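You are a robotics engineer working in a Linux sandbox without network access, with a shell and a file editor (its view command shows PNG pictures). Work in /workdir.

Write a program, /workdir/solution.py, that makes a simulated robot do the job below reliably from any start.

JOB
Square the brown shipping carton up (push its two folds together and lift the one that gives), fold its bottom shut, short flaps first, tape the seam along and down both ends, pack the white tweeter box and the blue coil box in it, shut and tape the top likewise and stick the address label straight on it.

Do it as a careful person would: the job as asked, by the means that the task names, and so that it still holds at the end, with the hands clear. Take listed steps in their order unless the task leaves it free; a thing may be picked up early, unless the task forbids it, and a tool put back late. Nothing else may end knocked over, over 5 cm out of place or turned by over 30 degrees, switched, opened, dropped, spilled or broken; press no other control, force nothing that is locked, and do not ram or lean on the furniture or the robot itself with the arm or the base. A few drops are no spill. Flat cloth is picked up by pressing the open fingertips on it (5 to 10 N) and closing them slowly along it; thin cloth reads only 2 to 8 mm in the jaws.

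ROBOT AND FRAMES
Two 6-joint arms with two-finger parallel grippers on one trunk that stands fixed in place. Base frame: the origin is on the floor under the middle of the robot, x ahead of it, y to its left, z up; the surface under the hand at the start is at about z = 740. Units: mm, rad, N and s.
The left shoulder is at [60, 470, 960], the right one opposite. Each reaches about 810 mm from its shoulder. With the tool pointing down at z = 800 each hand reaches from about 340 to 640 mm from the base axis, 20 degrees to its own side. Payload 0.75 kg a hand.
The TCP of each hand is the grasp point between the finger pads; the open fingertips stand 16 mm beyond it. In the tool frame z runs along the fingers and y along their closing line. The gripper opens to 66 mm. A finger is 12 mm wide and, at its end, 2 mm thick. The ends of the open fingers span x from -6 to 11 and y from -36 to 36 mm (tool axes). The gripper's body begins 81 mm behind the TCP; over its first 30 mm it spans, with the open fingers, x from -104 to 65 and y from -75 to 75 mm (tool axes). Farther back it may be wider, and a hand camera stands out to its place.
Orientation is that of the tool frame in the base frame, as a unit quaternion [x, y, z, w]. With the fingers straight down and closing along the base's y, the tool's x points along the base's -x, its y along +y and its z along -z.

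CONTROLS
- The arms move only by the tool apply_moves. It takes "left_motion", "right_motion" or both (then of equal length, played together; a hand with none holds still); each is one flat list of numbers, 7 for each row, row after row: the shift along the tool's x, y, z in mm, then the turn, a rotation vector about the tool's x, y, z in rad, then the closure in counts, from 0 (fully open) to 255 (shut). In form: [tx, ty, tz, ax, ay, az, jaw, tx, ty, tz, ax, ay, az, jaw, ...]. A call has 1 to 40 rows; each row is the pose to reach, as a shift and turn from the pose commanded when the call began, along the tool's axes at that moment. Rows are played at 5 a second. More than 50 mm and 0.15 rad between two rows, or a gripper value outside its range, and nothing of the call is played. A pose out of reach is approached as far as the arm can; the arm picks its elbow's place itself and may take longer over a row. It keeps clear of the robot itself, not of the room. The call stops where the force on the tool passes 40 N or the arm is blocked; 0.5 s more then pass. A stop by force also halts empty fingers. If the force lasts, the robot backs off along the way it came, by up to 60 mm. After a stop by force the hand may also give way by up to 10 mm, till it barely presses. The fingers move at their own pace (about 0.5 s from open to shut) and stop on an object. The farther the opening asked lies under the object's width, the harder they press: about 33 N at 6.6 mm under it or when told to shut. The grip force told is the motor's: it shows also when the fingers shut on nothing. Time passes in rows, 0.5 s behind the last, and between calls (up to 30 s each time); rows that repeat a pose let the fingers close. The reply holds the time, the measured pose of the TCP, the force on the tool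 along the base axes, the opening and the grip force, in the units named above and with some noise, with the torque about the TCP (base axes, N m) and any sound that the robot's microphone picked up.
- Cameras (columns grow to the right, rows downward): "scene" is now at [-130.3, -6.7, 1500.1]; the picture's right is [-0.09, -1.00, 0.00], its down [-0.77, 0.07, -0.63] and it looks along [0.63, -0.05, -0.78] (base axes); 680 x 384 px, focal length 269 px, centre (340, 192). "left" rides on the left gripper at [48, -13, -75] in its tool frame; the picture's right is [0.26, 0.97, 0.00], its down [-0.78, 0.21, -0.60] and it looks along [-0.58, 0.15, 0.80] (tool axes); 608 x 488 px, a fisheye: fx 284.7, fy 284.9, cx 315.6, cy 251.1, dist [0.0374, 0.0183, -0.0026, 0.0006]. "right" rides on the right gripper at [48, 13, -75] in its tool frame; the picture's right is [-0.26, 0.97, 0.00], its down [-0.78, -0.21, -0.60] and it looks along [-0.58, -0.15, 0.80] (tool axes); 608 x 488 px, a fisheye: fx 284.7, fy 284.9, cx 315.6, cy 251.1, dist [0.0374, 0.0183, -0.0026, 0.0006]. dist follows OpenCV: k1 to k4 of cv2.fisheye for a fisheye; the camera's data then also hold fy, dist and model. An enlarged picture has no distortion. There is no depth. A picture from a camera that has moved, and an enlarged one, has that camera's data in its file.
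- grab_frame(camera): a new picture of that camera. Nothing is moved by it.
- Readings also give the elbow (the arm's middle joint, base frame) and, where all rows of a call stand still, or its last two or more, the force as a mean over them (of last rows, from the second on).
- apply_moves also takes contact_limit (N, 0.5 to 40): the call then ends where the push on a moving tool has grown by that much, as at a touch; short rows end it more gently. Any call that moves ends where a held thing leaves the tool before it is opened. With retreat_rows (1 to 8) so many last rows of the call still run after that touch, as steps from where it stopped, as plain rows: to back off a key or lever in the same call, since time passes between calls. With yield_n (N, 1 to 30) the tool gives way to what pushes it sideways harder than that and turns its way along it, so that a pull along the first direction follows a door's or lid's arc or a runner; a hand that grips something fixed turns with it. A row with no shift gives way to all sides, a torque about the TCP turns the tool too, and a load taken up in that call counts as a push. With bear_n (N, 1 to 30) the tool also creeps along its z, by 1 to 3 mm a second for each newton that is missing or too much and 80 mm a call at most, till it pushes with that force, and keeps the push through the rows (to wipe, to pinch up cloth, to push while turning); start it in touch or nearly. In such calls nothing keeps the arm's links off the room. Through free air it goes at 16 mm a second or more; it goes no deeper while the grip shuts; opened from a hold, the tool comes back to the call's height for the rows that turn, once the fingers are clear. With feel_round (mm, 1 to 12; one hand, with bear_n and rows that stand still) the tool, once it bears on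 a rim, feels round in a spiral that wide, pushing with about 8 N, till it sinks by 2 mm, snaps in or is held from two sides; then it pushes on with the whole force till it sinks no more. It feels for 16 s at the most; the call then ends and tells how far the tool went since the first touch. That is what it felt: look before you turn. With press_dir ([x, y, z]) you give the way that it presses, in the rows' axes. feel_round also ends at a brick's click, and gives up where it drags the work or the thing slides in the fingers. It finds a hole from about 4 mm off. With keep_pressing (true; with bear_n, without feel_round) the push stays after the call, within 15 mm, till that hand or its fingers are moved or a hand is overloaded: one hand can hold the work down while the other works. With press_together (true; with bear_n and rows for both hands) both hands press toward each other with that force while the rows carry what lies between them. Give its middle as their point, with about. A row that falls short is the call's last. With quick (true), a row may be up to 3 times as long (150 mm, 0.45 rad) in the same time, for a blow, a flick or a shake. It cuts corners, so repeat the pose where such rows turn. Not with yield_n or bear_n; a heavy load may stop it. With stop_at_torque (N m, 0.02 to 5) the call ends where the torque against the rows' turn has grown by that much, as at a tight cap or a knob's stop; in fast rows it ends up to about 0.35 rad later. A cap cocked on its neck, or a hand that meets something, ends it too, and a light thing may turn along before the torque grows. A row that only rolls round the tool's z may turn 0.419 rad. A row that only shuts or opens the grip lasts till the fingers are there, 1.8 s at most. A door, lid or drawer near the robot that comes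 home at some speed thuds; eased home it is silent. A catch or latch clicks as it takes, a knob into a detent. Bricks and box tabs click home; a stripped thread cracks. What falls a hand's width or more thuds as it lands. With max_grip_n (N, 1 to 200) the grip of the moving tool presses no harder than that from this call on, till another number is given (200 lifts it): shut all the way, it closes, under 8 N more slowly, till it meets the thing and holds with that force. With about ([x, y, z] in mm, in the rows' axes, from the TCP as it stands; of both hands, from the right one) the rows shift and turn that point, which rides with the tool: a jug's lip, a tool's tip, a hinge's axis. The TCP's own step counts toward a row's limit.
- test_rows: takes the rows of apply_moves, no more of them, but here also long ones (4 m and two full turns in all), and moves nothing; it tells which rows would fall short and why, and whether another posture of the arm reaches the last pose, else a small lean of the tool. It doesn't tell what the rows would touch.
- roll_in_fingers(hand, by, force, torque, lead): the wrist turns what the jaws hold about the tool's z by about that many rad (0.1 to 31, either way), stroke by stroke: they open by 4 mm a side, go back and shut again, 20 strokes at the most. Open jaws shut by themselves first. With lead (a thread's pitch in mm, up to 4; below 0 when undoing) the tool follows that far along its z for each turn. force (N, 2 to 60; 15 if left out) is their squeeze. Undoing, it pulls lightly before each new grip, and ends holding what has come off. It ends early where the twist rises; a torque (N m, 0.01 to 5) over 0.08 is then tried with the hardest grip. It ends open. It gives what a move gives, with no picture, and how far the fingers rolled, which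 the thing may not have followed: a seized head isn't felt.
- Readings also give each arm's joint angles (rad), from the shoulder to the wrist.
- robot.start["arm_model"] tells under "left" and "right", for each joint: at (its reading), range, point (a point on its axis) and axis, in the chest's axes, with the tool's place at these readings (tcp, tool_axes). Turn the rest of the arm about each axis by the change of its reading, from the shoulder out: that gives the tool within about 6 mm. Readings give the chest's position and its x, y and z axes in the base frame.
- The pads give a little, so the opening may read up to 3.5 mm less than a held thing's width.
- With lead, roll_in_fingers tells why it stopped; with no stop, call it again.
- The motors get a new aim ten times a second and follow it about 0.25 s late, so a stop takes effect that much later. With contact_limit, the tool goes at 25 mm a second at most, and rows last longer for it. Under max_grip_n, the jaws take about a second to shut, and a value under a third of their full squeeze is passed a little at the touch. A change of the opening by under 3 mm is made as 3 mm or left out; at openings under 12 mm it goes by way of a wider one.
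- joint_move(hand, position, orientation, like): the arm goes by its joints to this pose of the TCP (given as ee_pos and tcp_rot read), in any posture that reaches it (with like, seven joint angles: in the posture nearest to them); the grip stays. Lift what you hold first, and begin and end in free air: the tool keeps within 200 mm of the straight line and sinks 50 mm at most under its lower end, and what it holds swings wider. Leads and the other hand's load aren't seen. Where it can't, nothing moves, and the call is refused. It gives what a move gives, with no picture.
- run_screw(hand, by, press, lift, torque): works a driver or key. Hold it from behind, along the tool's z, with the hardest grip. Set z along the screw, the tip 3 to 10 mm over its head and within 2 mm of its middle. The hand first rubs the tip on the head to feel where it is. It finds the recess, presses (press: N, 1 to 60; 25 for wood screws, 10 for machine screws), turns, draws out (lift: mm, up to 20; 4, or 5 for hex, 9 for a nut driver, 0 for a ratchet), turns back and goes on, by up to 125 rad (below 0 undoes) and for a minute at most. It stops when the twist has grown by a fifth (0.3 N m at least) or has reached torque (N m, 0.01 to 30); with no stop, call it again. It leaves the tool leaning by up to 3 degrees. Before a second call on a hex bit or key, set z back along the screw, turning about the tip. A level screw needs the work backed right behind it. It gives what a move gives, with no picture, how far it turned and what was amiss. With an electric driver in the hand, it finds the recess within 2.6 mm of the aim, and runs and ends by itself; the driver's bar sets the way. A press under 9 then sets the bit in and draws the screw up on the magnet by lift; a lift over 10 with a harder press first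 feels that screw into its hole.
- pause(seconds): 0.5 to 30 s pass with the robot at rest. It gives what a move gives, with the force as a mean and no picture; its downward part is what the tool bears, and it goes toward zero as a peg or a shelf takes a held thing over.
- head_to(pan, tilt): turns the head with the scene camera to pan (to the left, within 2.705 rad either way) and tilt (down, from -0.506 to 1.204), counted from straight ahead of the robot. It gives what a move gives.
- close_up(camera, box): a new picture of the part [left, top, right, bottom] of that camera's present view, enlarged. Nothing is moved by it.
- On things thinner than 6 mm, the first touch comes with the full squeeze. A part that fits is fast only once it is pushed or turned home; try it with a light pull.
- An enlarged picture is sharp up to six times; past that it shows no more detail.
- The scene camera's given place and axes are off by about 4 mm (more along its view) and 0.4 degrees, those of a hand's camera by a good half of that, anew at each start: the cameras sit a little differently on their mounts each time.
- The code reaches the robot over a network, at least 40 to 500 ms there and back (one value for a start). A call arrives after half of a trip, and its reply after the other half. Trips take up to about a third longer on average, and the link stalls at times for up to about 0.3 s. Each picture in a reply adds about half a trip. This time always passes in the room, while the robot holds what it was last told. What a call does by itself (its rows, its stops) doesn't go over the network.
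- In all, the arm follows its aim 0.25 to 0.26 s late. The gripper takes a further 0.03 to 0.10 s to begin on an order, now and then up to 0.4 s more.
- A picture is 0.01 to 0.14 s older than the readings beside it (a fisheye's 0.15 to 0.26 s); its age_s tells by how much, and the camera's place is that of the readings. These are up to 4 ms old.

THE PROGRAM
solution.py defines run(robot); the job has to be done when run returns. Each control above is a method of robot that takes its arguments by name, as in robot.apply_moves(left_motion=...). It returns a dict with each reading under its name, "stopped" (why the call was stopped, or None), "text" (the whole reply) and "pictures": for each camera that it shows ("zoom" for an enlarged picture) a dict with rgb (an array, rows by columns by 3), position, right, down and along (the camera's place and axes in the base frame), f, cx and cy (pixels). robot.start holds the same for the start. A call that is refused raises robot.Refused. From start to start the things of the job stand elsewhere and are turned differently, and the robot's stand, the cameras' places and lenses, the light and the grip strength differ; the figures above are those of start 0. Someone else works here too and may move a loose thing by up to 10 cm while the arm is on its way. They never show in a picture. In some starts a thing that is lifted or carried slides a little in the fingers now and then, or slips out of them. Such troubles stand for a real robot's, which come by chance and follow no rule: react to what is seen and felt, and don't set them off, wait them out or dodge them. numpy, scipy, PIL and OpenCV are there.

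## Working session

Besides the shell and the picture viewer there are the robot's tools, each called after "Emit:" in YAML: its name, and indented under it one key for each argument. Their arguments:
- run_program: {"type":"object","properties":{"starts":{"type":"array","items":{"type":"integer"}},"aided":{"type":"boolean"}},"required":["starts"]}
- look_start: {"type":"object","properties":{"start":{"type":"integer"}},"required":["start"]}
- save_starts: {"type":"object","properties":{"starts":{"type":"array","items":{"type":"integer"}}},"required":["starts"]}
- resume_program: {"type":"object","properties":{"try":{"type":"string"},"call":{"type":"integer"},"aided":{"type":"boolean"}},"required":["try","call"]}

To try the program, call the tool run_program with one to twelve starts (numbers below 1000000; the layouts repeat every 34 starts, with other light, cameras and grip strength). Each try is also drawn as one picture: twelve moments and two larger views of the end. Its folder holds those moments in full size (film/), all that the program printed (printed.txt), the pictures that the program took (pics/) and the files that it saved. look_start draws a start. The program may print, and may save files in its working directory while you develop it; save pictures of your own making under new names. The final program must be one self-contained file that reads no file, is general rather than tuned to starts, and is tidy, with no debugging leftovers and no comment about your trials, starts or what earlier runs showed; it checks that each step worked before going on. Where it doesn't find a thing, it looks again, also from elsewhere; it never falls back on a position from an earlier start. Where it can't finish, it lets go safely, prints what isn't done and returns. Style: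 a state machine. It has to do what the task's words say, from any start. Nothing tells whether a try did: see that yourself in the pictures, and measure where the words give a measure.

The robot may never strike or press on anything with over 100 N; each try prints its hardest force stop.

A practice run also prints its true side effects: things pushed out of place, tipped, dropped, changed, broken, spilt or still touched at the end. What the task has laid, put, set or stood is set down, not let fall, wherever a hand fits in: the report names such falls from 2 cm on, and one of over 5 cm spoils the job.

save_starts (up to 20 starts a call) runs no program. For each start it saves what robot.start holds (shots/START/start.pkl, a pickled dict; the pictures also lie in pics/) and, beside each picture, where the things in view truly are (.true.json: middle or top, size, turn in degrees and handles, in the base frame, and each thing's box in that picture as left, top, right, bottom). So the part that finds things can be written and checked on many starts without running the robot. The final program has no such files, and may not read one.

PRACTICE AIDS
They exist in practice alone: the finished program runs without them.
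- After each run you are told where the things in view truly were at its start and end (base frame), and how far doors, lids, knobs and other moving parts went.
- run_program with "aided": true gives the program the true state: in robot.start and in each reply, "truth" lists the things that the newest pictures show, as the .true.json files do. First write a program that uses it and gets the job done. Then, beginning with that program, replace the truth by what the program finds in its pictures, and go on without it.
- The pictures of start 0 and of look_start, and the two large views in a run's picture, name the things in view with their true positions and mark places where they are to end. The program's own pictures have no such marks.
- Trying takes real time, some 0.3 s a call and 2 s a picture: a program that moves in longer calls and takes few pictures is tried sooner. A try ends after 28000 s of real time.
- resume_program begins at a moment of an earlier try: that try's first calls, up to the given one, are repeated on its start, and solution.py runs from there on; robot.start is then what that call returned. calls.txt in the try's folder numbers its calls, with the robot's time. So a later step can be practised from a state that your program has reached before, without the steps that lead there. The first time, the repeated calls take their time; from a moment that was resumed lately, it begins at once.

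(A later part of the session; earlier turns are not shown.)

```bash
cd /workdir; cat src/f_plans.py; cat src/c_things.py
```

```text
# ---------------------------------------------------------------- plans
# A plan gives each hand its poses, the first of them in free air. A carton's u points to the right.

def part(plan, first, last=None):
    return {hand: poses[first:last] for hand, poses in plan.items()}


def offset(plan, shifts):
    return {hand: [shifted(pose, shifts.get(hand, 0)) for pose in poses] for hand, poses in plan.items()}


def drawn_back(pose):
    return shifted(pose, Z * 20 - pose.axes[:, 2] * 40)


def rim_plan(start, goal, tilt, roll):
    """The left hand takes the tray by its left rim and slides it to the goal."""
    side = 90 * round((90 - start[2]) / 90)

    def grip(values, up, gap):
        out = heading(values[2] + side) * (TRAY[side % 180 // 90] / 2 - 4)
        return put(at(values, TABLE + up) + out, tool(values[2] + side + 180, tilt, roll), gap)

    return {LEFT: [grip(start, 90, 17), grip(start, 25, 17), grip(start, 12, 17), grip(goal, 12, 0), grip(goal, 90, 17)]}


def drag_plan(hand, start, goal, point, toward, tilt, roll):
    """Shut fingertips press on a point of the flat carton and slide it; they go on a little for what they trail."""
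    path = [Frame(start + (goal - start) * share)(*point) for share in np.linspace(0, 1, 7)]
    path.append(path[-1] + (path[-1] - path[-2]) * 9 / max(norm(path[-1] - path[-2]), 2))
    stations = [(path[0], 90), (path[0], 22), *((place, 12) for place in path), (path[-1], 90)]
    return {hand: [put(place + Z * up, tool(toward, tilt, roll), 0) for place, up in stations]}


def opened(flat, shear):
    """The values of the lying tube that the flat carton opens into."""
    return vec(*Frame(flat)(-75)[:2], flat[2], shear)


def fold_pad(frame, along, up):
    """The open right hand, with the edge of its outer pad at this point of the lying carton's midline."""
    return put(frame(along, 0, up), turn(frame.v, 14) @ tool(frame.yaw + 90), OPEN, vec(0, -33, 16))


def on_arc(frame, shear, push, up=0.0):
    """The pad at the rising fold, pushing toward the other one."""
    return fold_pad(frame, LENGTH / 2 + 2 + WIDTH * cos(shear) - push, 3 + WIDTH * sin(shear) + up)


def square_plan(lying, swing, tilt):
    """The left fingertips come down behind the left fold, and the right pad beside the right one, to raise it."""
    frame, shear = Frame(lying), lying[3]
    axes, slide = flush(frame.yaw + swing, tilt, frame.u), np.clip(frame.yaw + 63, -20, 20) / 2
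    return {LEFT: [put(frame(-LENGTH / 2 - back, slide, up), axes, 0) for back, up in ((25, 90), (9, 9), (7, 0), (7, 0))],
            RIGHT: [on_arc(frame, shear, -8, 87), on_arc(frame, shear, -8, 6), on_arc(frame, 60, 5), on_arc(frame, 132, 3)]}


def raise_plan(lying, goal, on_flaps, swing, tilt):
    """The right hand takes the lying tube by its upper long flap, turns that end up, and stands it at the goal."""
    start, end = Frame(lying), Frame(goal)

    def pinch(across, up, gap):
        return put(start(WIDTH * cos(lying[3]) / 2, across, WIDTH + 3 + up), tool(start.yaw + 90, tilt, -90) @ turn(Y, swing), gap)

    def hang(up, lean):
        return put(end(0, WIDTH / 2, wall_middle(on_flaps) - TABLE + 88 + up), tool(end.yaw + 90, lean, -90) @ turn(Y, swing), 0)

    held, high = pinch(-92, 22, 0), hang(75 if on_flaps else 110, -8)
    lifted = shifted(held, Z * (high.place[2] - held.place[2]) * 0.75)
    return {RIGHT: [pinch(-135, 70, OPEN), pinch(-143, 0, OPEN), pinch(-88, 0, OPEN), held,
                    between(lifted, high, 0.3), high, hang(40, -5), hang(0, -5), hang(90, 0)]}


def short_flap_plan(carton, on_flaps, tilt):
    """Each hand's inner finger folds a short flap in; then the fingers close over flap and wall to crease it."""
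    frame, hinge = Frame(carton), wall_middle(on_flaps) - TABLE + SHORT_HINGE
    stations = [(-25, 120, OPEN), (-16, 56, OPEN)]
    stations += [(54 * sin(a) - 2 * cos(a), 54 * cos(a) + 2 * sin(a), OPEN) for a in (*range(0, 121, 15), 130)]
    stations += [(26, -36, 30), (16, -36, 20), (42, -30, OPEN), (50, 10, OPEN), (45, 110, OPEN)]
    plan = {}
    for hand, side, lean in ((LEFT, -1, tilt), (RIGHT, 1, 12)):
        axes = turn(frame.u, 12) @ tool(frame.yaw + 90 + 90 * side, lean, 90 * side)
        inner = -np.sign(axes[:, 1] @ frame.u) * side
        plan[hand] = [put(frame(side * (LENGTH / 2 - inward), 15, hinge + up), axes, gap, TIP + Y * inner * gap / 2)
                      for inward, up, gap in stations]
    return plan


def hold_pose(carton, on_flaps, up, along=-78.0, across=0.0, gap=60):
    """The left hand over the long flaps."""
    frame = Frame(carton)
    return put(frame(along, across, wall_middle(on_flaps) - TABLE + LONG_HINGE + up), tool(frame.yaw, 40, 180), gap)


def long_flap_plan(carton, on_flaps):
    """The left hand folds the near long flap and the right hand the far one, opposite each other."""
    frame, hinge = Frame(carton), wall_middle(on_flaps) - TABLE + LONG_HINGE
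    stations = [(118, 115), (118, 58), (84, 58), (62, 56), (42, 50), (28, 34), (22, 15), (24, 0)]
    return {LEFT: [hold_pose(carton, on_flaps, up, -48, -min(across, 106), 0) for across, up in stations],
            RIGHT: [put(frame(-62, across, hinge + up), tool(frame.yaw + 180, 30, 180), 0) for across, up in stations]}


def carry_plan(start, goal, up, lean, swing, roll):
    """Both hands' shut tips squeeze the standing carton and slide it from start to goal. The tools lean off their
    walls, and swing by so much at most toward an easy azimuth."""
    side = 90 * round((-72 - (start[2] + goal[2]) / 2) / 90)
    stations = [(start, 195, 24), (start, up, 14)]
    stations += [(start + (goal - start) * gone, up, 0) for gone in np.linspace(0, 1, 7)]
    stations += [(goal, up, 16), (goal, 195, 24)]
    plan = {LEFT: [], RIGHT: []}
    for values, height, gap in stations:
        for hand, inward, easy in ((LEFT, values[2] + side, -75), (RIGHT, values[2] + side + 180, 120)):
            point = at(values, TABLE + height) - heading(inward) * ((WIDTH if side % 180 else LENGTH) / 2 + CARD + gap)
            swung = np.clip(wrap(easy - inward), -swing, swing)
            axes = flush(inward + swung, np.degrees(np.arcsin(sin(lean) / cos(swung))), heading(inward))
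            plan[hand].append(put(point, axes @ turn(Z, roll), 0))
    return plan


def tip_plan(carton, lying, lean, first, roll):
    """Both hands squeeze the short walls near the robot, and lay the carton over on its far wall. The tools turn
    along about its length, from the angle `first`. Its foot is brought back in the air, as it would jam on the table."""
    start, end = Frame(carton), Frame(lying)
    top = wall_middle(True) - TABLE

    def pair(angle, gap, up):
        share = min(angle / 66, 1)
        foot = start(0, WIDTH / 2 + 1) * (1 - share) + end(0, -top) * share
        frame = Frame([*foot[:2], start.yaw + (end.yaw - start.yaw) * share])
        across, height = -132 * cos(angle) + (top + 3) * sin(angle), 132 * sin(angle) + (top + 3) * cos(angle)
        return {hand: put(frame(side * (LENGTH / 2 + CARD + gap), across, height + up),
                          turn(frame.u, first - min(angle, 60)) @ tool(frame.yaw + 90 + 90 * side, lean, roll), 0)
                for hand, side in ((LEFT, -1), (RIGHT, 1))}

    poses = [pair(0, 24, 70), pair(0, 14, 0), pair(0, 0, 0), *(pair(a, 0, 9) for a in (5, 15, 30, 45, 60)),
             pair(70, 0, 6), pair(80, 0, 4), pair(87, 2, 2), pair(87, 18, 4), pair(87, 24, 60)]
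    return {hand: [both[hand] for both in poses] for hand in HANDS}


def gun_plan(values, roll=0, draw=None):
    """The right hand takes the gun by its handle and raises it, drawing its roller along the table, till it hangs in line."""
    frame, draw = Frame(values), draw or np.clip(norm(values[:2] - SHOULDER[RIGHT][:2]) - 280, 30, 170)
    arc = [Pose(frame(245 - 245 * cos(rise) + 28 * sin(rise) - draw * min(rise / 40, 1), 0, 245 * sin(rise) + 28 * cos(rise)),
                tool(frame.yaw, tilt, roll), 0) for rise, tilt in ((0, 0), (15, 0), (30, 5), (40, 20), (48, 41), (62, 28), (76, 13))]
    return {RIGHT: [shifted(arc[0], Z * 90, OPEN), shifted(arc[0], 0, OPEN), *arc[1:], shifted(arc[-1], Z * 40),
                    Pose(vec(430, -560, 1130), tool(frame.yaw, 10, roll), 0)]}


def shove_plan(start, goal, along, tilt, roll):
    """The right hand takes the lying gun by its handle and slides it to the goal."""
    stations = [(0, 90, OPEN), (0, 0, OPEN), *((gone, 0, 0) for gone in (0.25, 0.5, 0.75, 1)), (1, 90, OPEN)]
    frames = [(Frame(start + (goal - start) * gone), up, gap) for gone, up, gap in stations]
    return {RIGHT: [Pose(frame(along, 0, 28 + up), tool(frame.yaw, tilt, roll), gap) for frame, up, gap in frames]}


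def topple_plan(edge, way, swing, tilt):
    """The shut right fingertips tip the upright gun over this edge; they rise along its side as they push."""
    arc = [(88 * sin(angle) - 50 * cos(angle), 88 * cos(angle) + 65 * sin(angle)) for angle in (0, 15, 30, 45)]
    return {RIGHT: [put(edge + way * along + Z * up, tool(azimuth(way) + swing, tilt), 0)
                    for along, up in ((-80, 200), (-80, 80), *arc, (15, 200))]}


def roller_plan(carton, on_flaps, held, stations):
    """The right hand with the gun; each station: the roller's place along the seam and over the top, the gun's lean."""
    frame, poses = Frame(carton), []
    for along, up, lean in stations:
        x = -Z * cos(lean) - frame.u * sin(lean)
        axes = np.stack([x, np.cross(frame.v, x), frame.v], 1) @ held.axes.T
        poses.append(put(frame(along, 0, wall_middle(on_flaps) - TABLE + LONG_HINGE + 1.5 + up), axes, 0, held.place))
    return {RIGHT: poses}


def pack_plan(name, values, carton, floor, tilt, side):
    """The right hand takes a box across its width, and sets it down in the middle of the carton."""
    frame, grip = Frame(carton), BOXES[name][2] - 20
    take, leave = tool(values[2] + side, tilt), tool(frame.yaw + 90, tilt)
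    over = wall_middle(False) + LONG_HINGE + FLAP + grip + 32
    away = at(values, TABLE) - frame.middle
    beside = frame.middle + unit(away) * min(norm(away), 220)
    return {RIGHT: [*(put(at(values, TRAY_FLOOR + grip + up), take, gap) for up, gap in ((75, OPEN), (0, OPEN), (60, 0))),
                    put(at(beside, over), take, 0),
                    *(put(at(frame(0, 20), z), leave, 0) for z in (over, floor + grip + 20, floor + grip - 3))]}


def peel_plan(values, swing, roll, tilt):
    """The left hand pinches the label's free end and lifts it off the feeder."""
    frame = Frame(values)
    stations = [(-20, 90, 30), (-24, 12, 30), (0, 0, 30), (0, 0, 0), (-5, 20, 0), (-10, 60, 0), (-30, 140, 0)]
    return {LEFT: [put(frame(along - 43, 0, FEEDER_TOP - TABLE + up), tool(frame.yaw + swing, tilt, roll), gap)
                   for along, up, gap in stations]}


def pinched(swing, roll):
    """The label's middle and axes in the tool's axes, as that pinch takes it."""
    axes = turn(Y, -swing * roll / 90) @ np.stack([Z, X, Y], 1)
    return Pose(TIP + axes[:, 0] * 43, axes)


def label_spot(carton):
    return vec(*Frame(carton)(0, -22)[:2], carton[2])


def lay_plan(spot, held, roll, tilt):
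    """The left hand lays the label down straight, from its far end on, lets go and draws back."""
    frame, top = Frame(spot), wall_middle(False) - TABLE + LONG_HINGE + 2
    axes = tool(frame.yaw, tilt, roll) @ turn(Y, np.degrees(np.arctan(held.axes[2, 1] / held.axes[0, 1])))
    stations = [(-15, 100, 0), (-15, 75, 0), (-27, 50, 0), (-37, 30, 0), (-41, 15, 0), (-43, 7, 0),
                (-43, 9, 10), (-52, 10, 10), (-65, 12, 10), (-80, 25, 10), (-90, 70, 10)]
    pinched = TIP + X * (held.place - held.axes[:, 0] * 43)[0]
    return {LEFT: [put(frame(along, 0, top + up), axes, gap, pinched) for along, up, gap in stations]}


def view_pose(carton, on_flaps):
    """The right hand's camera looks along the carton's top, and at its right end."""
    frame = Frame(carton)
    return put(frame(215, 0, wall_middle(on_flaps) - TABLE + LONG_HINGE + 75), tool(frame.yaw + 180, 5), OPEN)


def dab_pose(spot, along, up):
    """The half open right fingertips over the label."""
    frame = Frame(spot)
    return put(frame(along, 0, wall_middle(False) - TABLE + LONG_HINGE + 2 + up), tool(frame.yaw + 180, 25, 180), 46)


# ---------------------------------------------------------------- the things of the job
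# Each model turns [x, y, yaw, ...] into solids.

LENGTH, WIDTH, WALL, FLAP, CARD = 220.0, 150.0, 101.0, 74.0, 3.5
LONG_HINGE, SHORT_HINGE = 52.0, 48.0            # from the middle of the walls
SPRUNG = 53.0                                   # the angle that a folded long flap springs back to
FLAT_LENGTH, FLAT_WIDTH = 370.0, 252.5
BOXES = {'white': (56.0, 75.0, 48.0), 'blue': (50.0, 85.0, 40.0)}
TRAY, TRAY_FLOOR = (190.0, 140.0, 13.0), TABLE + 5
LABEL, FEEDER_TOP = (115.0, 76.5), TABLE + 75
HANDLE = vec(-234.5, 33.5, 0)                   # in the gun's axes: from the roller, x along the handle
GUN_RESTS = [(0, 0), (180, 0), (-90, -20.6), (-90, 49.4)]       # roll and pitch: on either side, or upright on the tape


def placed(values, z, parts):
    axes = turn(Z, values[2])
    return [Solid(at(values, z) + axes @ vec(*offset), axes, shape, colour) for offset, shape, colour in parts]


def flat_carton(values):
    """About its middle; the yaw points from the short top panel to the long one."""
    return placed(values, TABLE, [((-75, 0, 1.75), block(218, FLAT_WIDTH, CARD), 'card'),
                                  ((75, 0, 10.5), block(219, FLAT_WIDTH, CARD), 'card'),
                                  ((0.5, 0, 5.5), block(FLAT_LENGTH - 1, 245, 5), 'card')])


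def tube(middle, axes, shear, upper, lower):
    """The opened carton: x runs along the long walls, z along the tube. The flaps at its two ends are folded
    inward by the angles in `upper` and `lower`, in the order -x, +x, -y, +y."""
    across = heading(shear)
    solids = []
    for k, (offset, along, length, hinge) in enumerate([
            (-X * LENGTH / 2, -across, WIDTH, SHORT_HINGE), (X * LENGTH / 2, across, WIDTH, SHORT_HINGE),
            (-across * WIDTH / 2, X, LENGTH, LONG_HINGE), (across * WIDTH / 2, -X, LENGTH, LONG_HINGE)]):
        out = np.cross(along, Z)
        wall = np.stack([along, -out, Z], 1)
        solids.append(Solid(middle + axes @ (offset + out * CARD / 2), axes @ wall, block(length + 3, CARD, WALL), 'card'))
        for end, angle in ((1, upper[k]), (-1, lower[k])):
            flap = wall @ turn(X, -end * angle)
            place = offset + Z * end * hinge + flap @ vec(0, -CARD / 2, end * FLAP / 2)
            solids.append(Solid(middle + axes @ place, axes @ flap, block(length - 4, CARD, FLAP), 'card'))
    return solids


def lying_carton(values, shut=False):
    """About the long wall that it lies on: [x, y, yaw, shear]. Its far end may be shut."""
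    middle = Frame(values)(WIDTH / 2 * cos(values[3]), 0, CARD + WIDTH / 2 * sin(values[3]))
    return tube(middle, turn(Z, values[2]) @ turn(X, 90), values[3], [0] * 4, [90 * shut] * 4)


def wall_middle(on_flaps):
    return TABLE + LONG_HINGE + (FLAP if on_flaps else 0.3)


def standing_carton(values, on_flaps):
    """On its top flaps or on its shut bottom: [x, y, yaw, four upper flap angles]."""
    return tube(at(values, wall_middle(on_flaps)), turn(Z, values[2]), 90, values[3:7], [90 * (not on_flaps)] * 4)


def shut_carton(values):
    return standing_carton([*values, 90, 90, 90, 90], False)


def tray(values):
    rim = tuple((x * (TRAY[0] / 2 - 13) + 13 * cos(a + b), y * (TRAY[1] / 2 - 13) + 13 * sin(a + b))
                for a, x, y in ((0, 1, 1), (90, -1, 1), (180, -1, -1), (270, 1, -1)) for b in (0, 45, 90))
    return placed(values, TABLE, [((0, 0, 8), prism(rim, 5), 'orange')])


def box(name, values, floor=TRAY_FLOOR):
    width, length, height = BOXES[name]
    top = (0, block(width, length, 1)) if name == 'white' else (12.3, block(43, 45, 1))
    return placed(values, floor, [((0, 0, height / 2 - 0.5), block(width, length, height - 1), name),
                                  ((0, top[0], height - 0.5), top[1], 'bright')])


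def feeder(values):
    """About the label's middle; the yaw points from the label's free end into the feeder."""
    return placed(values, TABLE, [((30, 0, 36), block(108, 118, 72), 'dark'), ((0, 0, 75), block(*LABEL, 0.5), 'bright')])


def label(middle, axes):
    return [Solid(middle, axes, block(*LABEL, 0.5), 'white')]


def stuck_label(values):
    return label(at(values, wall_middle(False) + LONG_HINGE + CARD), turn(Z, values[2]))


def gun(roller, axes):
    """The tape gun about its roller; z points to the side that is up as it lies."""
    plate = prism(((6, 2), (-75, 72), (-180, 72), (-180, 18), (-5, -6)), 3)
    parts = [((-105.5, 59, 1.5), drum(53.7, 47), 'orange'), (HANDLE + X * 3, block(124, 21, 31), 'red'),
             ((0, 0, -27.5), plate, None), ((0, 0, 0), drum(12, 52), None), ((-105.5, 59, 27), block(14, 14, 4), None)]
    return [Solid(roller + axes @ vec(*offset), axes, shape, colour) for offset, shape, colour in parts]


def resting_gun(values):
    """About the middle of its handle: [x, y, yaw], and after a fall also its roll and pitch."""
    roll, pitch = values[3:] if len(values) > 3 else (0, 0)
    axes = turn(Z, values[2]) @ turn(Y, pitch) @ turn(X, roll)
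    lowest = min(corners(solid)[:, 2].min() for solid in gun(-axes @ HANDLE, axes) if solid.colour != 'red')
    return gun(at(values, TABLE - lowest) - axes @ HANDLE, axes)
```

```bash
cd /workdir; cat src/g_planner.py; cat runs/119_start73/printed.txt; sed -n '/STATE push_open/,$p' runs/119_start73/log.txt | head -90
```

```text
# ---------------------------------------------------------------- choosing spots and postures

IN_LINE = Pose(vec(4, -37, 242), np.stack([Z, Y, -X], 1))     # the roller and the gun's axes, in the tool's axes
ROLLER_WAY = [(80, 60, 35), (-20, 45, 25), (-20, 30, 22), (-20, -3, 22), (124, -3, 22), (132, 25, 45), (145, 0, 80),
              (138, -13, 80), (105, -13, 80), (105, -32, 80), (105, 25, 80), (150, 35, 70), (235, 10, 35)]


def grid(*ranges):
    return [vec(*values) for values in itertools.product(*ranges)]


def nearest(spots, values):
    return sorted(spots, key=lambda spot: apart(spot, values))


FLAP_PINCHES = [(0, 50), (12, 50), (24, 50), (33, 45)]
PRESS_POINTS = grid((-155, -80, 0, 80, 155), (-95, 0, 95))
FLAT_SPOTS = grid(range(350, 480, 20), range(-400, -230, 30), [0])
WORK_SPOTS = nearest(grid(range(312, 400, 12), range(-220, -130, 10), (-85, -92, -99)), vec(345, -185, -92))
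LABEL_SPOTS = nearest(grid(range(330, 380, 15), (-160, -180, -200), (-100, -90, -80, -70)), WORK_SPOTS[0])
TURNING_SPOTS = grid((335, 360, 385), (-190, -220, -250), [0])


def body(carton):
    """The standing carton as one solid."""
    return placed(carton, TABLE, [((0, 0, 90), block(LENGTH + 2 * CARD, WIDTH + 2 * CARD, 180), None)])


class Planner:
    """Chooses where the work is done and how the hands are held. Ratings count degrees, or steps of 2 mm."""

    def __init__(self, scene):
        self.scene = scene

    def spare(self, plan, *but):
        """The least room along a plan: for the joints, and between the hands and all but the named things."""
        points = np.vstack([hull(pose) for poses in plan.values() for pose in filled(poses)])
        return min(ease(plan), clearance(points, self.scene.obstacles(*but)) / 2)

    def free(self, solids, *but):
        """The room between these solids and the robot, or all but the named things."""
        others, points = self.scene.obstacles(*but), skeleton(solids)
        return min(clearance(points, [*others, ROBOT_BODY]), clearance(skeleton(others), solids)) / 2

    def suit(self, planner, options, *but):
        """The plan in which each hand has the option that suits it; with its rating."""
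        plans = [planner(*option) for option in options]
        rated = {hand: best((plan[hand] for plan in plans), lambda poses: self.spare({hand: poses}, *but)) for hand in plans[0]}
        return min(rating for rating, _ in rated.values()), {hand: poses for hand, (_, poses) in rated.items()}

    def sliding(self, start, goal):
        options = itertools.product((15, 22), (90, -90))
        return self.suit(functools.partial(rim_plan, start, goal), options, PARTS_TRAY, *BOXES)

    def dragging(self, start, goal):
        """The right hand slides the flat carton; to turn it, both hands press on it as far apart as they can."""
        def pressing(hand, points):
            options = itertools.product(points, (-60, -85) if hand == LEFT else (80,), (35, 43), (90, -90))
            plans = (drag_plan(hand, start, goal, *option) for option in options)
            return best(plans, lambda plan: self.spare(plan, CARTON), 5)

        if abs(goal[2] - start[2]) < 5:
            return pressing(RIGHT, [vec(0, 0)])
        frames = [Frame(start + (goal - start) * share) for share in (0, 0.33, 0.66, 1)]
        points = [point for point in PRESS_POINTS if min(frame(*point)[0] for frame in frames) > max(self.scene.front + 15, 255)]
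        near = min(points, key=lambda point: max(norm(frame(*point) - SHOULDER[LEFT]) for frame in frames), default=vec(0, 0))
        left = pressing(LEFT, [near])
        if left[0] < 0:
            return left
        right = pressing(RIGHT, sorted((point for point in points if 170 < norm(point - near) < 320), key=lambda point: -norm(point - near)))
        return min(left[0], right[0]), {**left[1], **(right[1] or {})}

    def squaring(self, lying):
        return self.suit(functools.partial(square_plan, lying), itertools.product((0, 20, 35), (41, 35)), CARTON)

    def raising(self, lying, goal, on_flaps):
        return self.suit(functools.partial(raise_plan, lying, goal, on_flaps), FLAP_PINCHES, CARTON)

    def short_flaps(self, carton, on_flaps):
        return self.suit(functools.partial(short_flap_plan, carton, on_flaps), [(28,), (35,)], CARTON)

    def long_flaps(self, carton, on_flaps):
        return self.suit(functools.partial(long_flap_plan, carton, on_flaps), [()], CARTON)

    def carrying(self, start, goal, on_flaps):
        options = itertools.product((33, 44), (0, 30), (0, 180))
        return self.suit(functools.partial(carry_plan, start, goal, 120 if on_flaps else 85), options, CARTON)

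    def tipping(self, carton, lying):
        options = itertools.product((33, 38), (45, 30, 15, 5), (90, -90))
        return self.suit(functools.partial(tip_plan, carton, lying), options, CARTON)

    def arming(self, values):
        return self.suit(functools.partial(gun_plan, values), [()], TAPE_GUN)

    def fetching(self, values, roll):
        """The way to take up the gun wherever it lies."""
        return self.suit(functools.partial(gun_plan, values, roll), [(None,), (110,), (180,), (250,), (320,), (30,)], TAPE_GUN)

    def shoving(self, values, home):
        """The way to slide the gun toward its place, as far as it goes."""
        def plan(share):
            way = vec(*(home - values[:3])[:2], wrap(home[2] - values[2])) * share
            passed = min(self.free(resting_gun([*values[:3] + way * gone, *values[3:]]), TAPE_GUN) for gone in (0.5, 1))
            options = itertools.product((0, 25, -35), (0, -25, 25, 45), (0, 180))
            rating, shove = self.suit(functools.partial(shove_plan, values[:3], values[:3] + way), options, TAPE_GUN)
            return min(rating, passed + 5), shove

        return best(map(plan, (1, 0.6, 0.3)), lambda rated: rated[0], 2)[1]

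    def toppling(self, values):
        """The way to tip the upright gun over: onto its plate, if it can be taken up from there."""
        frame, solids = Frame(values), resting_gun(values)

        def plan(side):
            fall, edge = turn(frame.u, 90 * side), at(solids[0].place, TABLE) - frame.v * side * 24
            tape, handle, *rest = (solid._replace(place=edge + fall @ (solid.place - edge), axes=fall @ solid.axes) for solid in solids)
            fetch = max(self.fetching(at(handle.place, azimuth(handle.axes[:, 0])), roll)[0] for roll in (0, 180))
            options = [(0, 35), (35, 40), (-35, 40), (0, 20), (70, 35), (-70, 35), (0, 0), (180, 0)]
            rating, push = self.suit(functools.partial(topple_plan, edge, -frame.v * side), options, TAPE_GUN)
            landing = min(self.free([tape, handle, *rest], TAPE_GUN) + 10, (tape.place[0] - self.scene.front) / 2)
            return min(rating, landing, max(fetch, 0.5)), push

        return best(map(plan, (1, -1)), lambda rated: rated[0], 4)[1]

    def packing(self, name, values, carton, floor):
        options = itertools.product((20, 15), (90, -90))
        return self.suit(functools.partial(pack_plan, name, values, carton, floor), options, CARTON, PARTS_TRAY, *BOXES)

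    def peeling(self, values, swing, roll):
        return self.suit(functools.partial(peel_plan, values, swing, roll), [(55,), (47,), (40,)], FEEDER)

    def stands(self, carton):
        """The room for the standing carton; it may overhang the table a little."""
        return min(self.free(body(carton), CARTON), (carton[0] - self.scene.front - 35) / 2)

    def tray_room(self, start, goal):
        def ratings():
            extent = skeleton(tray(goal))
            yield min(self.scene.left + 45 - extent[:, 1].max(), extent[:, 0].min() - self.scene.front + 45) / 2
            for share in (1, 0.66, 0.33):
                yield self.free(tray(start + (goal - start) * share), PARTS_TRAY, *BOXES) * 2
            yield self.sliding(start, goal)[0]

        return least(ratings())

    def tray_away(self, start):
        """The spot farthest to the left that the tray can be slid to."""
        far = 15 - skeleton(tray(start))[:, 1].min()
        spots = [start + vec(x, y, 0) for y in np.arange(far, 20, -12) for x in (0, -20)]
        rating, spot = best(spots, lambda goal: self.tray_room(start, goal), 6)
        return spot if rating > 0 else start

    def pinch_room(self, lying):
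        return best(FLAP_PINCHES, lambda pinch: ease(part(raise_plan(lying, lying, True, *pinch), 0, 4)))[0]

    def flat_room(self, flat):
        """The room to square the flat carton at this spot, and to take it up from there. The left arm is a firm stop
        only along its reach."""
        def ratings():
            yield 31 - abs(flat[2] - azimuth(Frame(flat)(-FLAT_LENGTH / 2) - SHOULDER[LEFT]))
            yield (flat[0] - self.scene.front - 70) / 2
            yield self.free(flat_carton(flat), CARTON)
            yield self.free(lying_carton(opened(flat, 134)), CARTON)
            yield self.pinch_room(opened(flat, 90))
            yield self.squaring(opened(flat, 0))[0]

        return least(ratings())

    def flat_spot(self, flat):
        spots = grid(range(330, 480, 20), range(-420, -260, 20), (-88, -80, -72, -64, flat[2]))
        return choose(nearest(spots, flat), self.flat_room, 'square the carton')

    def work_room(self, carton, on_flaps):
        """The room to fold and tape the carton at this spot."""
        def ratings():
            yield 30 - abs(carton[2] + 90)
            yield self.stands(carton)
            yield self.long_flaps(carton, on_flaps)[0]
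            yield self.short_flaps(carton, on_flaps)[0]
            for pivot in (turn(Y, -2), turn(Y, 13)):
                yield ease(roller_plan(carton, on_flaps, Pose(pivot @ IN_LINE.place, pivot @ IN_LINE.axes), ROLLER_WAY))

        return least(ratings())

    def standing_spot(self, lying, on_flaps):
        """Where the lying carton is stood: at the next work's spot, or as near to that as the hand carries it."""
        wanted = vec(max(345, self.scene.front + 60), -290, -90)
        if on_flaps:
            wanted = choose(WORK_SPOTS, lambda spot: self.work_room(spot, True), 'fold and tape the carton')
        spots = [wanted] + nearest(grid(range(325, 400, 20), range(-290, -170, 20), [-90]), wanted)
        return choose(spots, lambda spot: least((self.stands(spot), self.raising(lying, spot, on_flaps)[0])), 'stand the carton up', 3)

    def stroke(self, start, goal, spots, model, planner):
        """Where the carton's next move ends: at the goal, else turned as far as can be, at a spot to go on from."""
        def ratings(begin, end):
            yield (end[0] - self.scene.front - 35) / 2
            for share in (1, 0.75, 0.5, 0.25):
                yield self.free(model(begin + (end - begin) * share), CARTON) * 2 + leeway
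            yield planner(begin, end)[0]

        def rating(end):
            rated = least(ratings(start, end))
            if rated < 0 or end is goal:
                return rated + 2 * (rated > 0)
            onward = goal if abs(goal[2] - end[2]) < 1 else end + Z * np.clip(goal[2] - end[2], -30, 30)
            return min(rated, max(least(ratings(end - Z * way * 3, onward)), 0.1))

        turning, leeway = abs(goal[2] - start[2]), max(0, 6 - self.free(model(start), CARTON) * 2)
        way = np.sign(goal[2] - start[2])
        ends = [at(spot, start[2] + way * angle) for angle in (*np.arange(min(turning, 100), 0, -10), 0) for spot in nearest(spots, goal)]
        return choose([goal] * int(turning < 95) + [end for end in ends if apart(end, start) > 20], rating, 'move the carton', 3)

    def lying_spot(self, carton):
        """Where the carton is laid over, to be taken up by its other end; with that spot's rating."""
        def ratings(lying):
            yield (lying[0] - self.scene.front - 105) / 2
            yield self.free(lying_carton(lying, True), CARTON)
            yield self.pinch_room(lying)
            yield self.tipping(carton, lying)[0]

        spots = nearest(grid(range(360, 460, 20), range(-240, -150, 20), (-90, -100)), carton + X * 60)
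        return best((np.r_[spot, 90] for spot in spots[:25]), lambda spot: least(ratings(spot)), 4)

    def laying(self, spot, held, roll):
        return best((lay_plan(spot, held, roll, tilt) for tilt in (49, 54, 43)), ease, 2)

    def labelling(self, carton, pinches):
        """The pinch with room to lay the label on the carton, even if it turns in the fingers; with its rating."""
        def ratings(swing, roll):
            for slip in (-4, 4, -13, 13):
                rating = self.laying(label_spot(carton), pinched(swing + slip, roll), roll)[0] + 3
                yield rating if abs(slip) < 5 else max(rating, 0.5)

        return best(pinches, lambda pinch: least(ratings(*pinch)), 4)

    def pinches(self, feeder):
        """The straightest ways, as swing and roll, to take the label."""
        pinches = itertools.product((0, -10, 10, -20, -30), (90, -90))
        return list(itertools.islice((pinch for pinch in pinches if self.peeling(feeder, *pinch)[0] > 3), 4))

    def tray_near(self, start, carton):
        """The nearest spot for the tray at which the right hand can take the boxes that are left."""
        def ratings(goal):
            for name in set(BOXES) & set(self.scene.things):
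                rating, plan = self.packing(name, self.scene.things[name].values + goal - start, carton, TABLE)
                yield min(rating, clearance(np.vstack([hull(pose) for pose in filled(plan[RIGHT][:4])]), body(carton)) / 2)
            if goal is not start:
                yield self.tray_room(start, goal)

        spots = nearest([start + vec(x, y, 0) for y in range(-240, 100, 15) for x in (0, -20, -40)], start)
        return choose([start, *spots], lambda goal: least(ratings(goal)) + 3 * (goal is start), 'take the boxes', 5)
survey 0 | make_room 62 | lay_out 89 | push_open 125 | raise_fold 157 | raise_fold: stopped in row 19 (right hand): the force on the tool passed its limit at 40 N (the readings are from after the stop); the commanded pose is now the measured one
find_carton 160 | take_fold 167 | raise_fold 181 | raise_fold: the carton has not risen
find_carton 185 | take_fold 192 | raise_fold 207 | raise_fold: the carton has not risen
find_carton 211 | take_fold 218 | raise_fold 233 | raise_fold: the carton has not risen
find_carton 237 | take_fold 244 | raise_fold 257 | raise_fold: the carton has not risen
calls 261
STATE push_open 125 t=0
  see 126 carton 474,-275,-62 0.97/114 bw=178 lw=2 C 439,-207,742 y-61 t0 I 400,-228,818
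  m 127 l 375,-89,830 lag -0,1,-0 g0 F8,-14,-6
  m 128 r 551,-421,839 lag 0,-2,1 g66 F-11,-0,1
  see 131 carton 476,-278,-62 0.87/261 bw=178 lw=2 C 439,-207,742 y-61 t0 I 400,-228,818
  m 132 l 384,-106,750 lag -1,-0,1 g0 F-10,14,6 r 553,-419,758 lag -0,2,1 g66 F-1,-0,6
  m 133 r 551,-419,753 lag -2,2,-4 g66 F-20,0,4
  m 134 r 555,-420,763 lag 2,1,6 g66 F2,0,-7
  m 135 l 386,-108,750 lag 0,-2,1 g0 F-6,10,4 r 553,-421,758 lag 0,0,1 g66 F-18,0,4
  adv 139 12.0 l 385,-108,742 lag 0,-2,5 F-10,16,10
  adv 144 15.0 r 554,-422,749 lag 1,-1,7 F-17,-2,14
  m 145 r 555,-422,757 lag 2,-1,1 g66 F11,0,-7
  m 146 r 550,-422,755 lag -3,-1,-2 g66 F23,-1,-7
  m 147 r 554,-422,756 lag 1,-0,-0 g66 F-19,-0,3
  m 148 r 546,-412,750 lag -1,-2,-6 g66 F23,-1,-7
  adv 156 24.0 r 542,-408,760 lag 6,-18,4 F22,-9,-6
  m 157 r 543,-406,789 lag 9,-22,6 g66 F24,-10,-5
STATE raise_fold 157 t=295
  ! 158 stopped in row 19 (right hand): the force on the tool passed its limit at 40 N (the readings are from after th
  m 158 r 519,-380,912 lag 0,0,0 g66 F-15,-2,-2
  m 159 l 388,-111,745 lag 1,-2,3 g12 F-8,13,3
  m 160 l 374,-88,785 lag -1,1,-8 g12 F10,-17,-9
STATE find_carton 160 t=302
  m 161 l 239,228,1021 lag -1,-2,-3 g12 F7,-10,2
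  m 162 r 306,-741,1038 lag 5,-2,-6 g66 F12,-12,4
  see 164 carton 441,-217,-65,1 1.00/180 bw=178 lw=2 C 437,-212,742 y-64 t0 I 397,-232,818
  see 165 carton 438,-218,-65,3 0.73/121  C 437,-212,742 y-64 t0 I 397,-232,818
  see 166 carton 412,-224,-71,83 0.21/35  C 437,-212,742 y-64 t0 I 397,-232,818
  see 167 carton 385,-243,-64,83 0.42/72  C 437,-212,742 y-64 t0 I 397,-232,818
STATE take_fold 167 t=0
  see 168 carton 441,-217,-65,1 1.00/177  C 437,-212,742 y-64 t0 I 397,-232,818
  m 169 l 381,-95,824 lag -1,0,-6 g0 F-9,14,4
  m 170 r 548,-432,837 lag 5,0,-3 g66 F-17,-0,2
  see 173 carton 437,-215,-65,2 0.94/254 bw=178 lw=2 C 437,-212,742 y-64 t0 I 397,-232,818
  m 174 l 384,-107,745 lag -2,0,-4 g0 F-10,16,6 r 545,-428,758 lag 5,2,-1 g66 F4,-1,6
  m 175 l 384,-110,745 lag -1,-2,-4 g0 F11,-18,-7 r 540,-426,757 lag 0,4,-2 g66 F17,0,-8
  m 176 l 383,-106,743 lag -2,1,-5 g0 F8,-14,-9 r 540,-427,759 lag 0,3,-1 g66 F17,0,-8
  m 177 l 386,-107,750 lag 0,1,1 g0 F12,-21,-8 r 540,-430,760 lag 0,-0,1 g66 F21,1,-8
  adv 180 9.0 l 386,-107,741 lag 1,0,1 F-12,17,9
  m 181 r 531,-414,752 lag 0,-2,1 g66 F21,-2,-7
STATE raise_fold 181 t=344
  m 182 r 481,-310,911 lag 6,-16,11 g66 F21,-6,8
  see 183 carton 438,-208,-65,86 0.12/15 bw=178 lw=2 C 423,-182,813 y-64 t40 I 362,-156,872
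  m 184 l 389,-112,744 lag 1,-4,2 g8 F-7,9,5 r 484,-317,918 lag 2,-7,7 g66 F16,1,4
  m 185 l 380,-87,795 lag 2,0,1 g12 F11,-16,-8 r 488,-322,976 lag 3,-3,5 g66 F2,1,-8
STATE find_carton 185 t=354
  m 186 l 241,229,1022 lag 1,-1,-2 g12 F7,-10,2
  m 187 r 304,-739,1040 lag 4,0,-4 g66 F11,-11,4
  see 189 carton 426,-196,-67,1 1.00/179 bw=178 lw=2 C 423,-191,742 y-66 t0 I 383,-209,818
  see 190 carton 427,-193,-69,3 0.66/109  C 423,-191,742 y-66 t0 I 383,-209,818
  see 191 carton 411,-194,-77,64 0.22/36  C 423,-191,742 y-66 t0 I 383,-209,818
  see 192 carton 369,-220,-67,79 0.45/73  C 423,-191,742 y-66 t0 I 383,-209,818
STATE take_fold 192 t=0
  see 193 carton 426,-196,-67,1 1.00/177  C 423,-191,742 y-66 t0 I 383,-209,818
  m 194 l 373,-72,826 lag 1,0,-4 g0 F-8,14,4
  m 195 r 524,-415,843 lag 5,1,2 g66 F-11,-0,3
  see 198 carton 424,-194,-67,2 0.96/266 bw=178 lw=2 C 423,-191,742 y-66 t0 I 383,-209,818
  m 199 l 375,-85,745 lag -1,0,-4 g0 F-8,15,6 r 521,-412,760 lag 4,2,-0 g66 F1,-2,6
  m 200 l 375,-87,747 lag -1,-2,-2 g0 F6,-9,-6 r 519,-413,759 lag 2,0,-1 g66 F15,0,-9
  m 201 l 375,-85,746 lag -1,0,-3 g0 F7,-12,-8 r 517,-412,761 lag 0,1,1 g66 F19,0,-7
  m 202 l 376,-84,748 lag -0,1,-0 g0 F7,-11,-9
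  adv 206 12.0 l 377,-85,741 lag 1,-0,4 F-11,16,10
  m 207 r 510,-397,752 lag 1,-2,1 g66 F19,-1,-8
STATE raise_fold 207 t=397
  m 208 r 466,-292,910 lag 7,-18,9 g66 F14,-8,7
  see 209 carton 428,-185,-66,87 0.11/14 bw=178 lw=2 C 412,-161,812 y-66 t40 I 351,-133,871
  m 210 l 379,-88,744 lag 1,-2,3 g8 F3,-5,-7 r 468,-297,918 lag 2,-4,9 g66 F19,1,6
  m 211 l 368,-65,794 lag -1,-0,1 g12 F9,-15,-8 r 468,-300,974 lag -0,1,5 g66 F-0,1,-8
STATE find_carton 211 t=407
  m 212 l 240,230,1022 lag -0,-0,-2 g12 F7,-10,3
  m 213 r 301,-740,1041 lag 1,0,-3 g66 F12,-11,5
  see 215 carton 412,-165,-69,1 1.00/182 bw=178 lw=2 C 409,-161,742 y-68 t0 I 368,-177,818
  see 216 carton 412,-165,-69,2 0.99/183  C 409,-161,742 y-68 t0 I 368,-177,818
  see 217 carton 375,-180,-68,75 0.41/69  C 409,-161,742 y-68 t0 I 368,-177,818
  see 218 carton 355,-190,-67,76 0.46/73  C 409,-161,742 y-68 t0 I 368,-177,818
STATE take_fold 218 t=0
  see 219 carton 412,-166,-69,1 0.99/178  C 409,-161,742 y-68 t0 I 368,-177,818
  m 220 l 360,-42,828 lag -1,-1,-2 g0 F-6,12,4
  m 221 r 500,-387,840 lag 1,0,-1 g66 F-7,-2,3
  see 224 carton 410,-164,-69,2 0.90/263 bw=178 lw=2 C 409,-161,742 y-68 t0 I 368,-177,818
  m 225 l 364,-54,747 lag -0,-0,-2 g0 F-4,13,7 r 501,-384,762 lag 4,1,2 g66 F1,-1,5
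  m 226 l 364,-55,747 lag -0,-1,-2 g0 F2,-5,-6 r 496,-382,760 lag 0,3,0 g66 F3,-0,3
  m 227 l 364,-54,747 lag -0,-0,-2 g0 F4,-7,-9 r 496,-383,760 lag -1,3,0 g66 F15,2,-7
  m 228 l 364,-55,749 lag -0,-1,-0 g0 F6,-12,-10 r 496,-385,760 lag -0,0,-0 g66 F16,2,-7
  adv 232 12.0 l 367,-58,746 lag 2,-4,9 F-6,8,13
  m 233 r 491,-372,753 lag 3,-5,1 g66 F18,-2,-6
STATE raise_fold 233 t=449
  m 234 r 455,-260,915 lag 12,-15,15 g66 F0,-11,2
  see 235 carton 412,-163,-69,86 0.10/12 bw=178 lw=2 C 400,-132,814 y-68 t41 I 340,-101,873
  m 236 l 368,-60,748 lag -0,-2,3 g10 F0,-2,-6 r 462,-266,923 lag 7,-6,8 g66 F5,-1,-3
```

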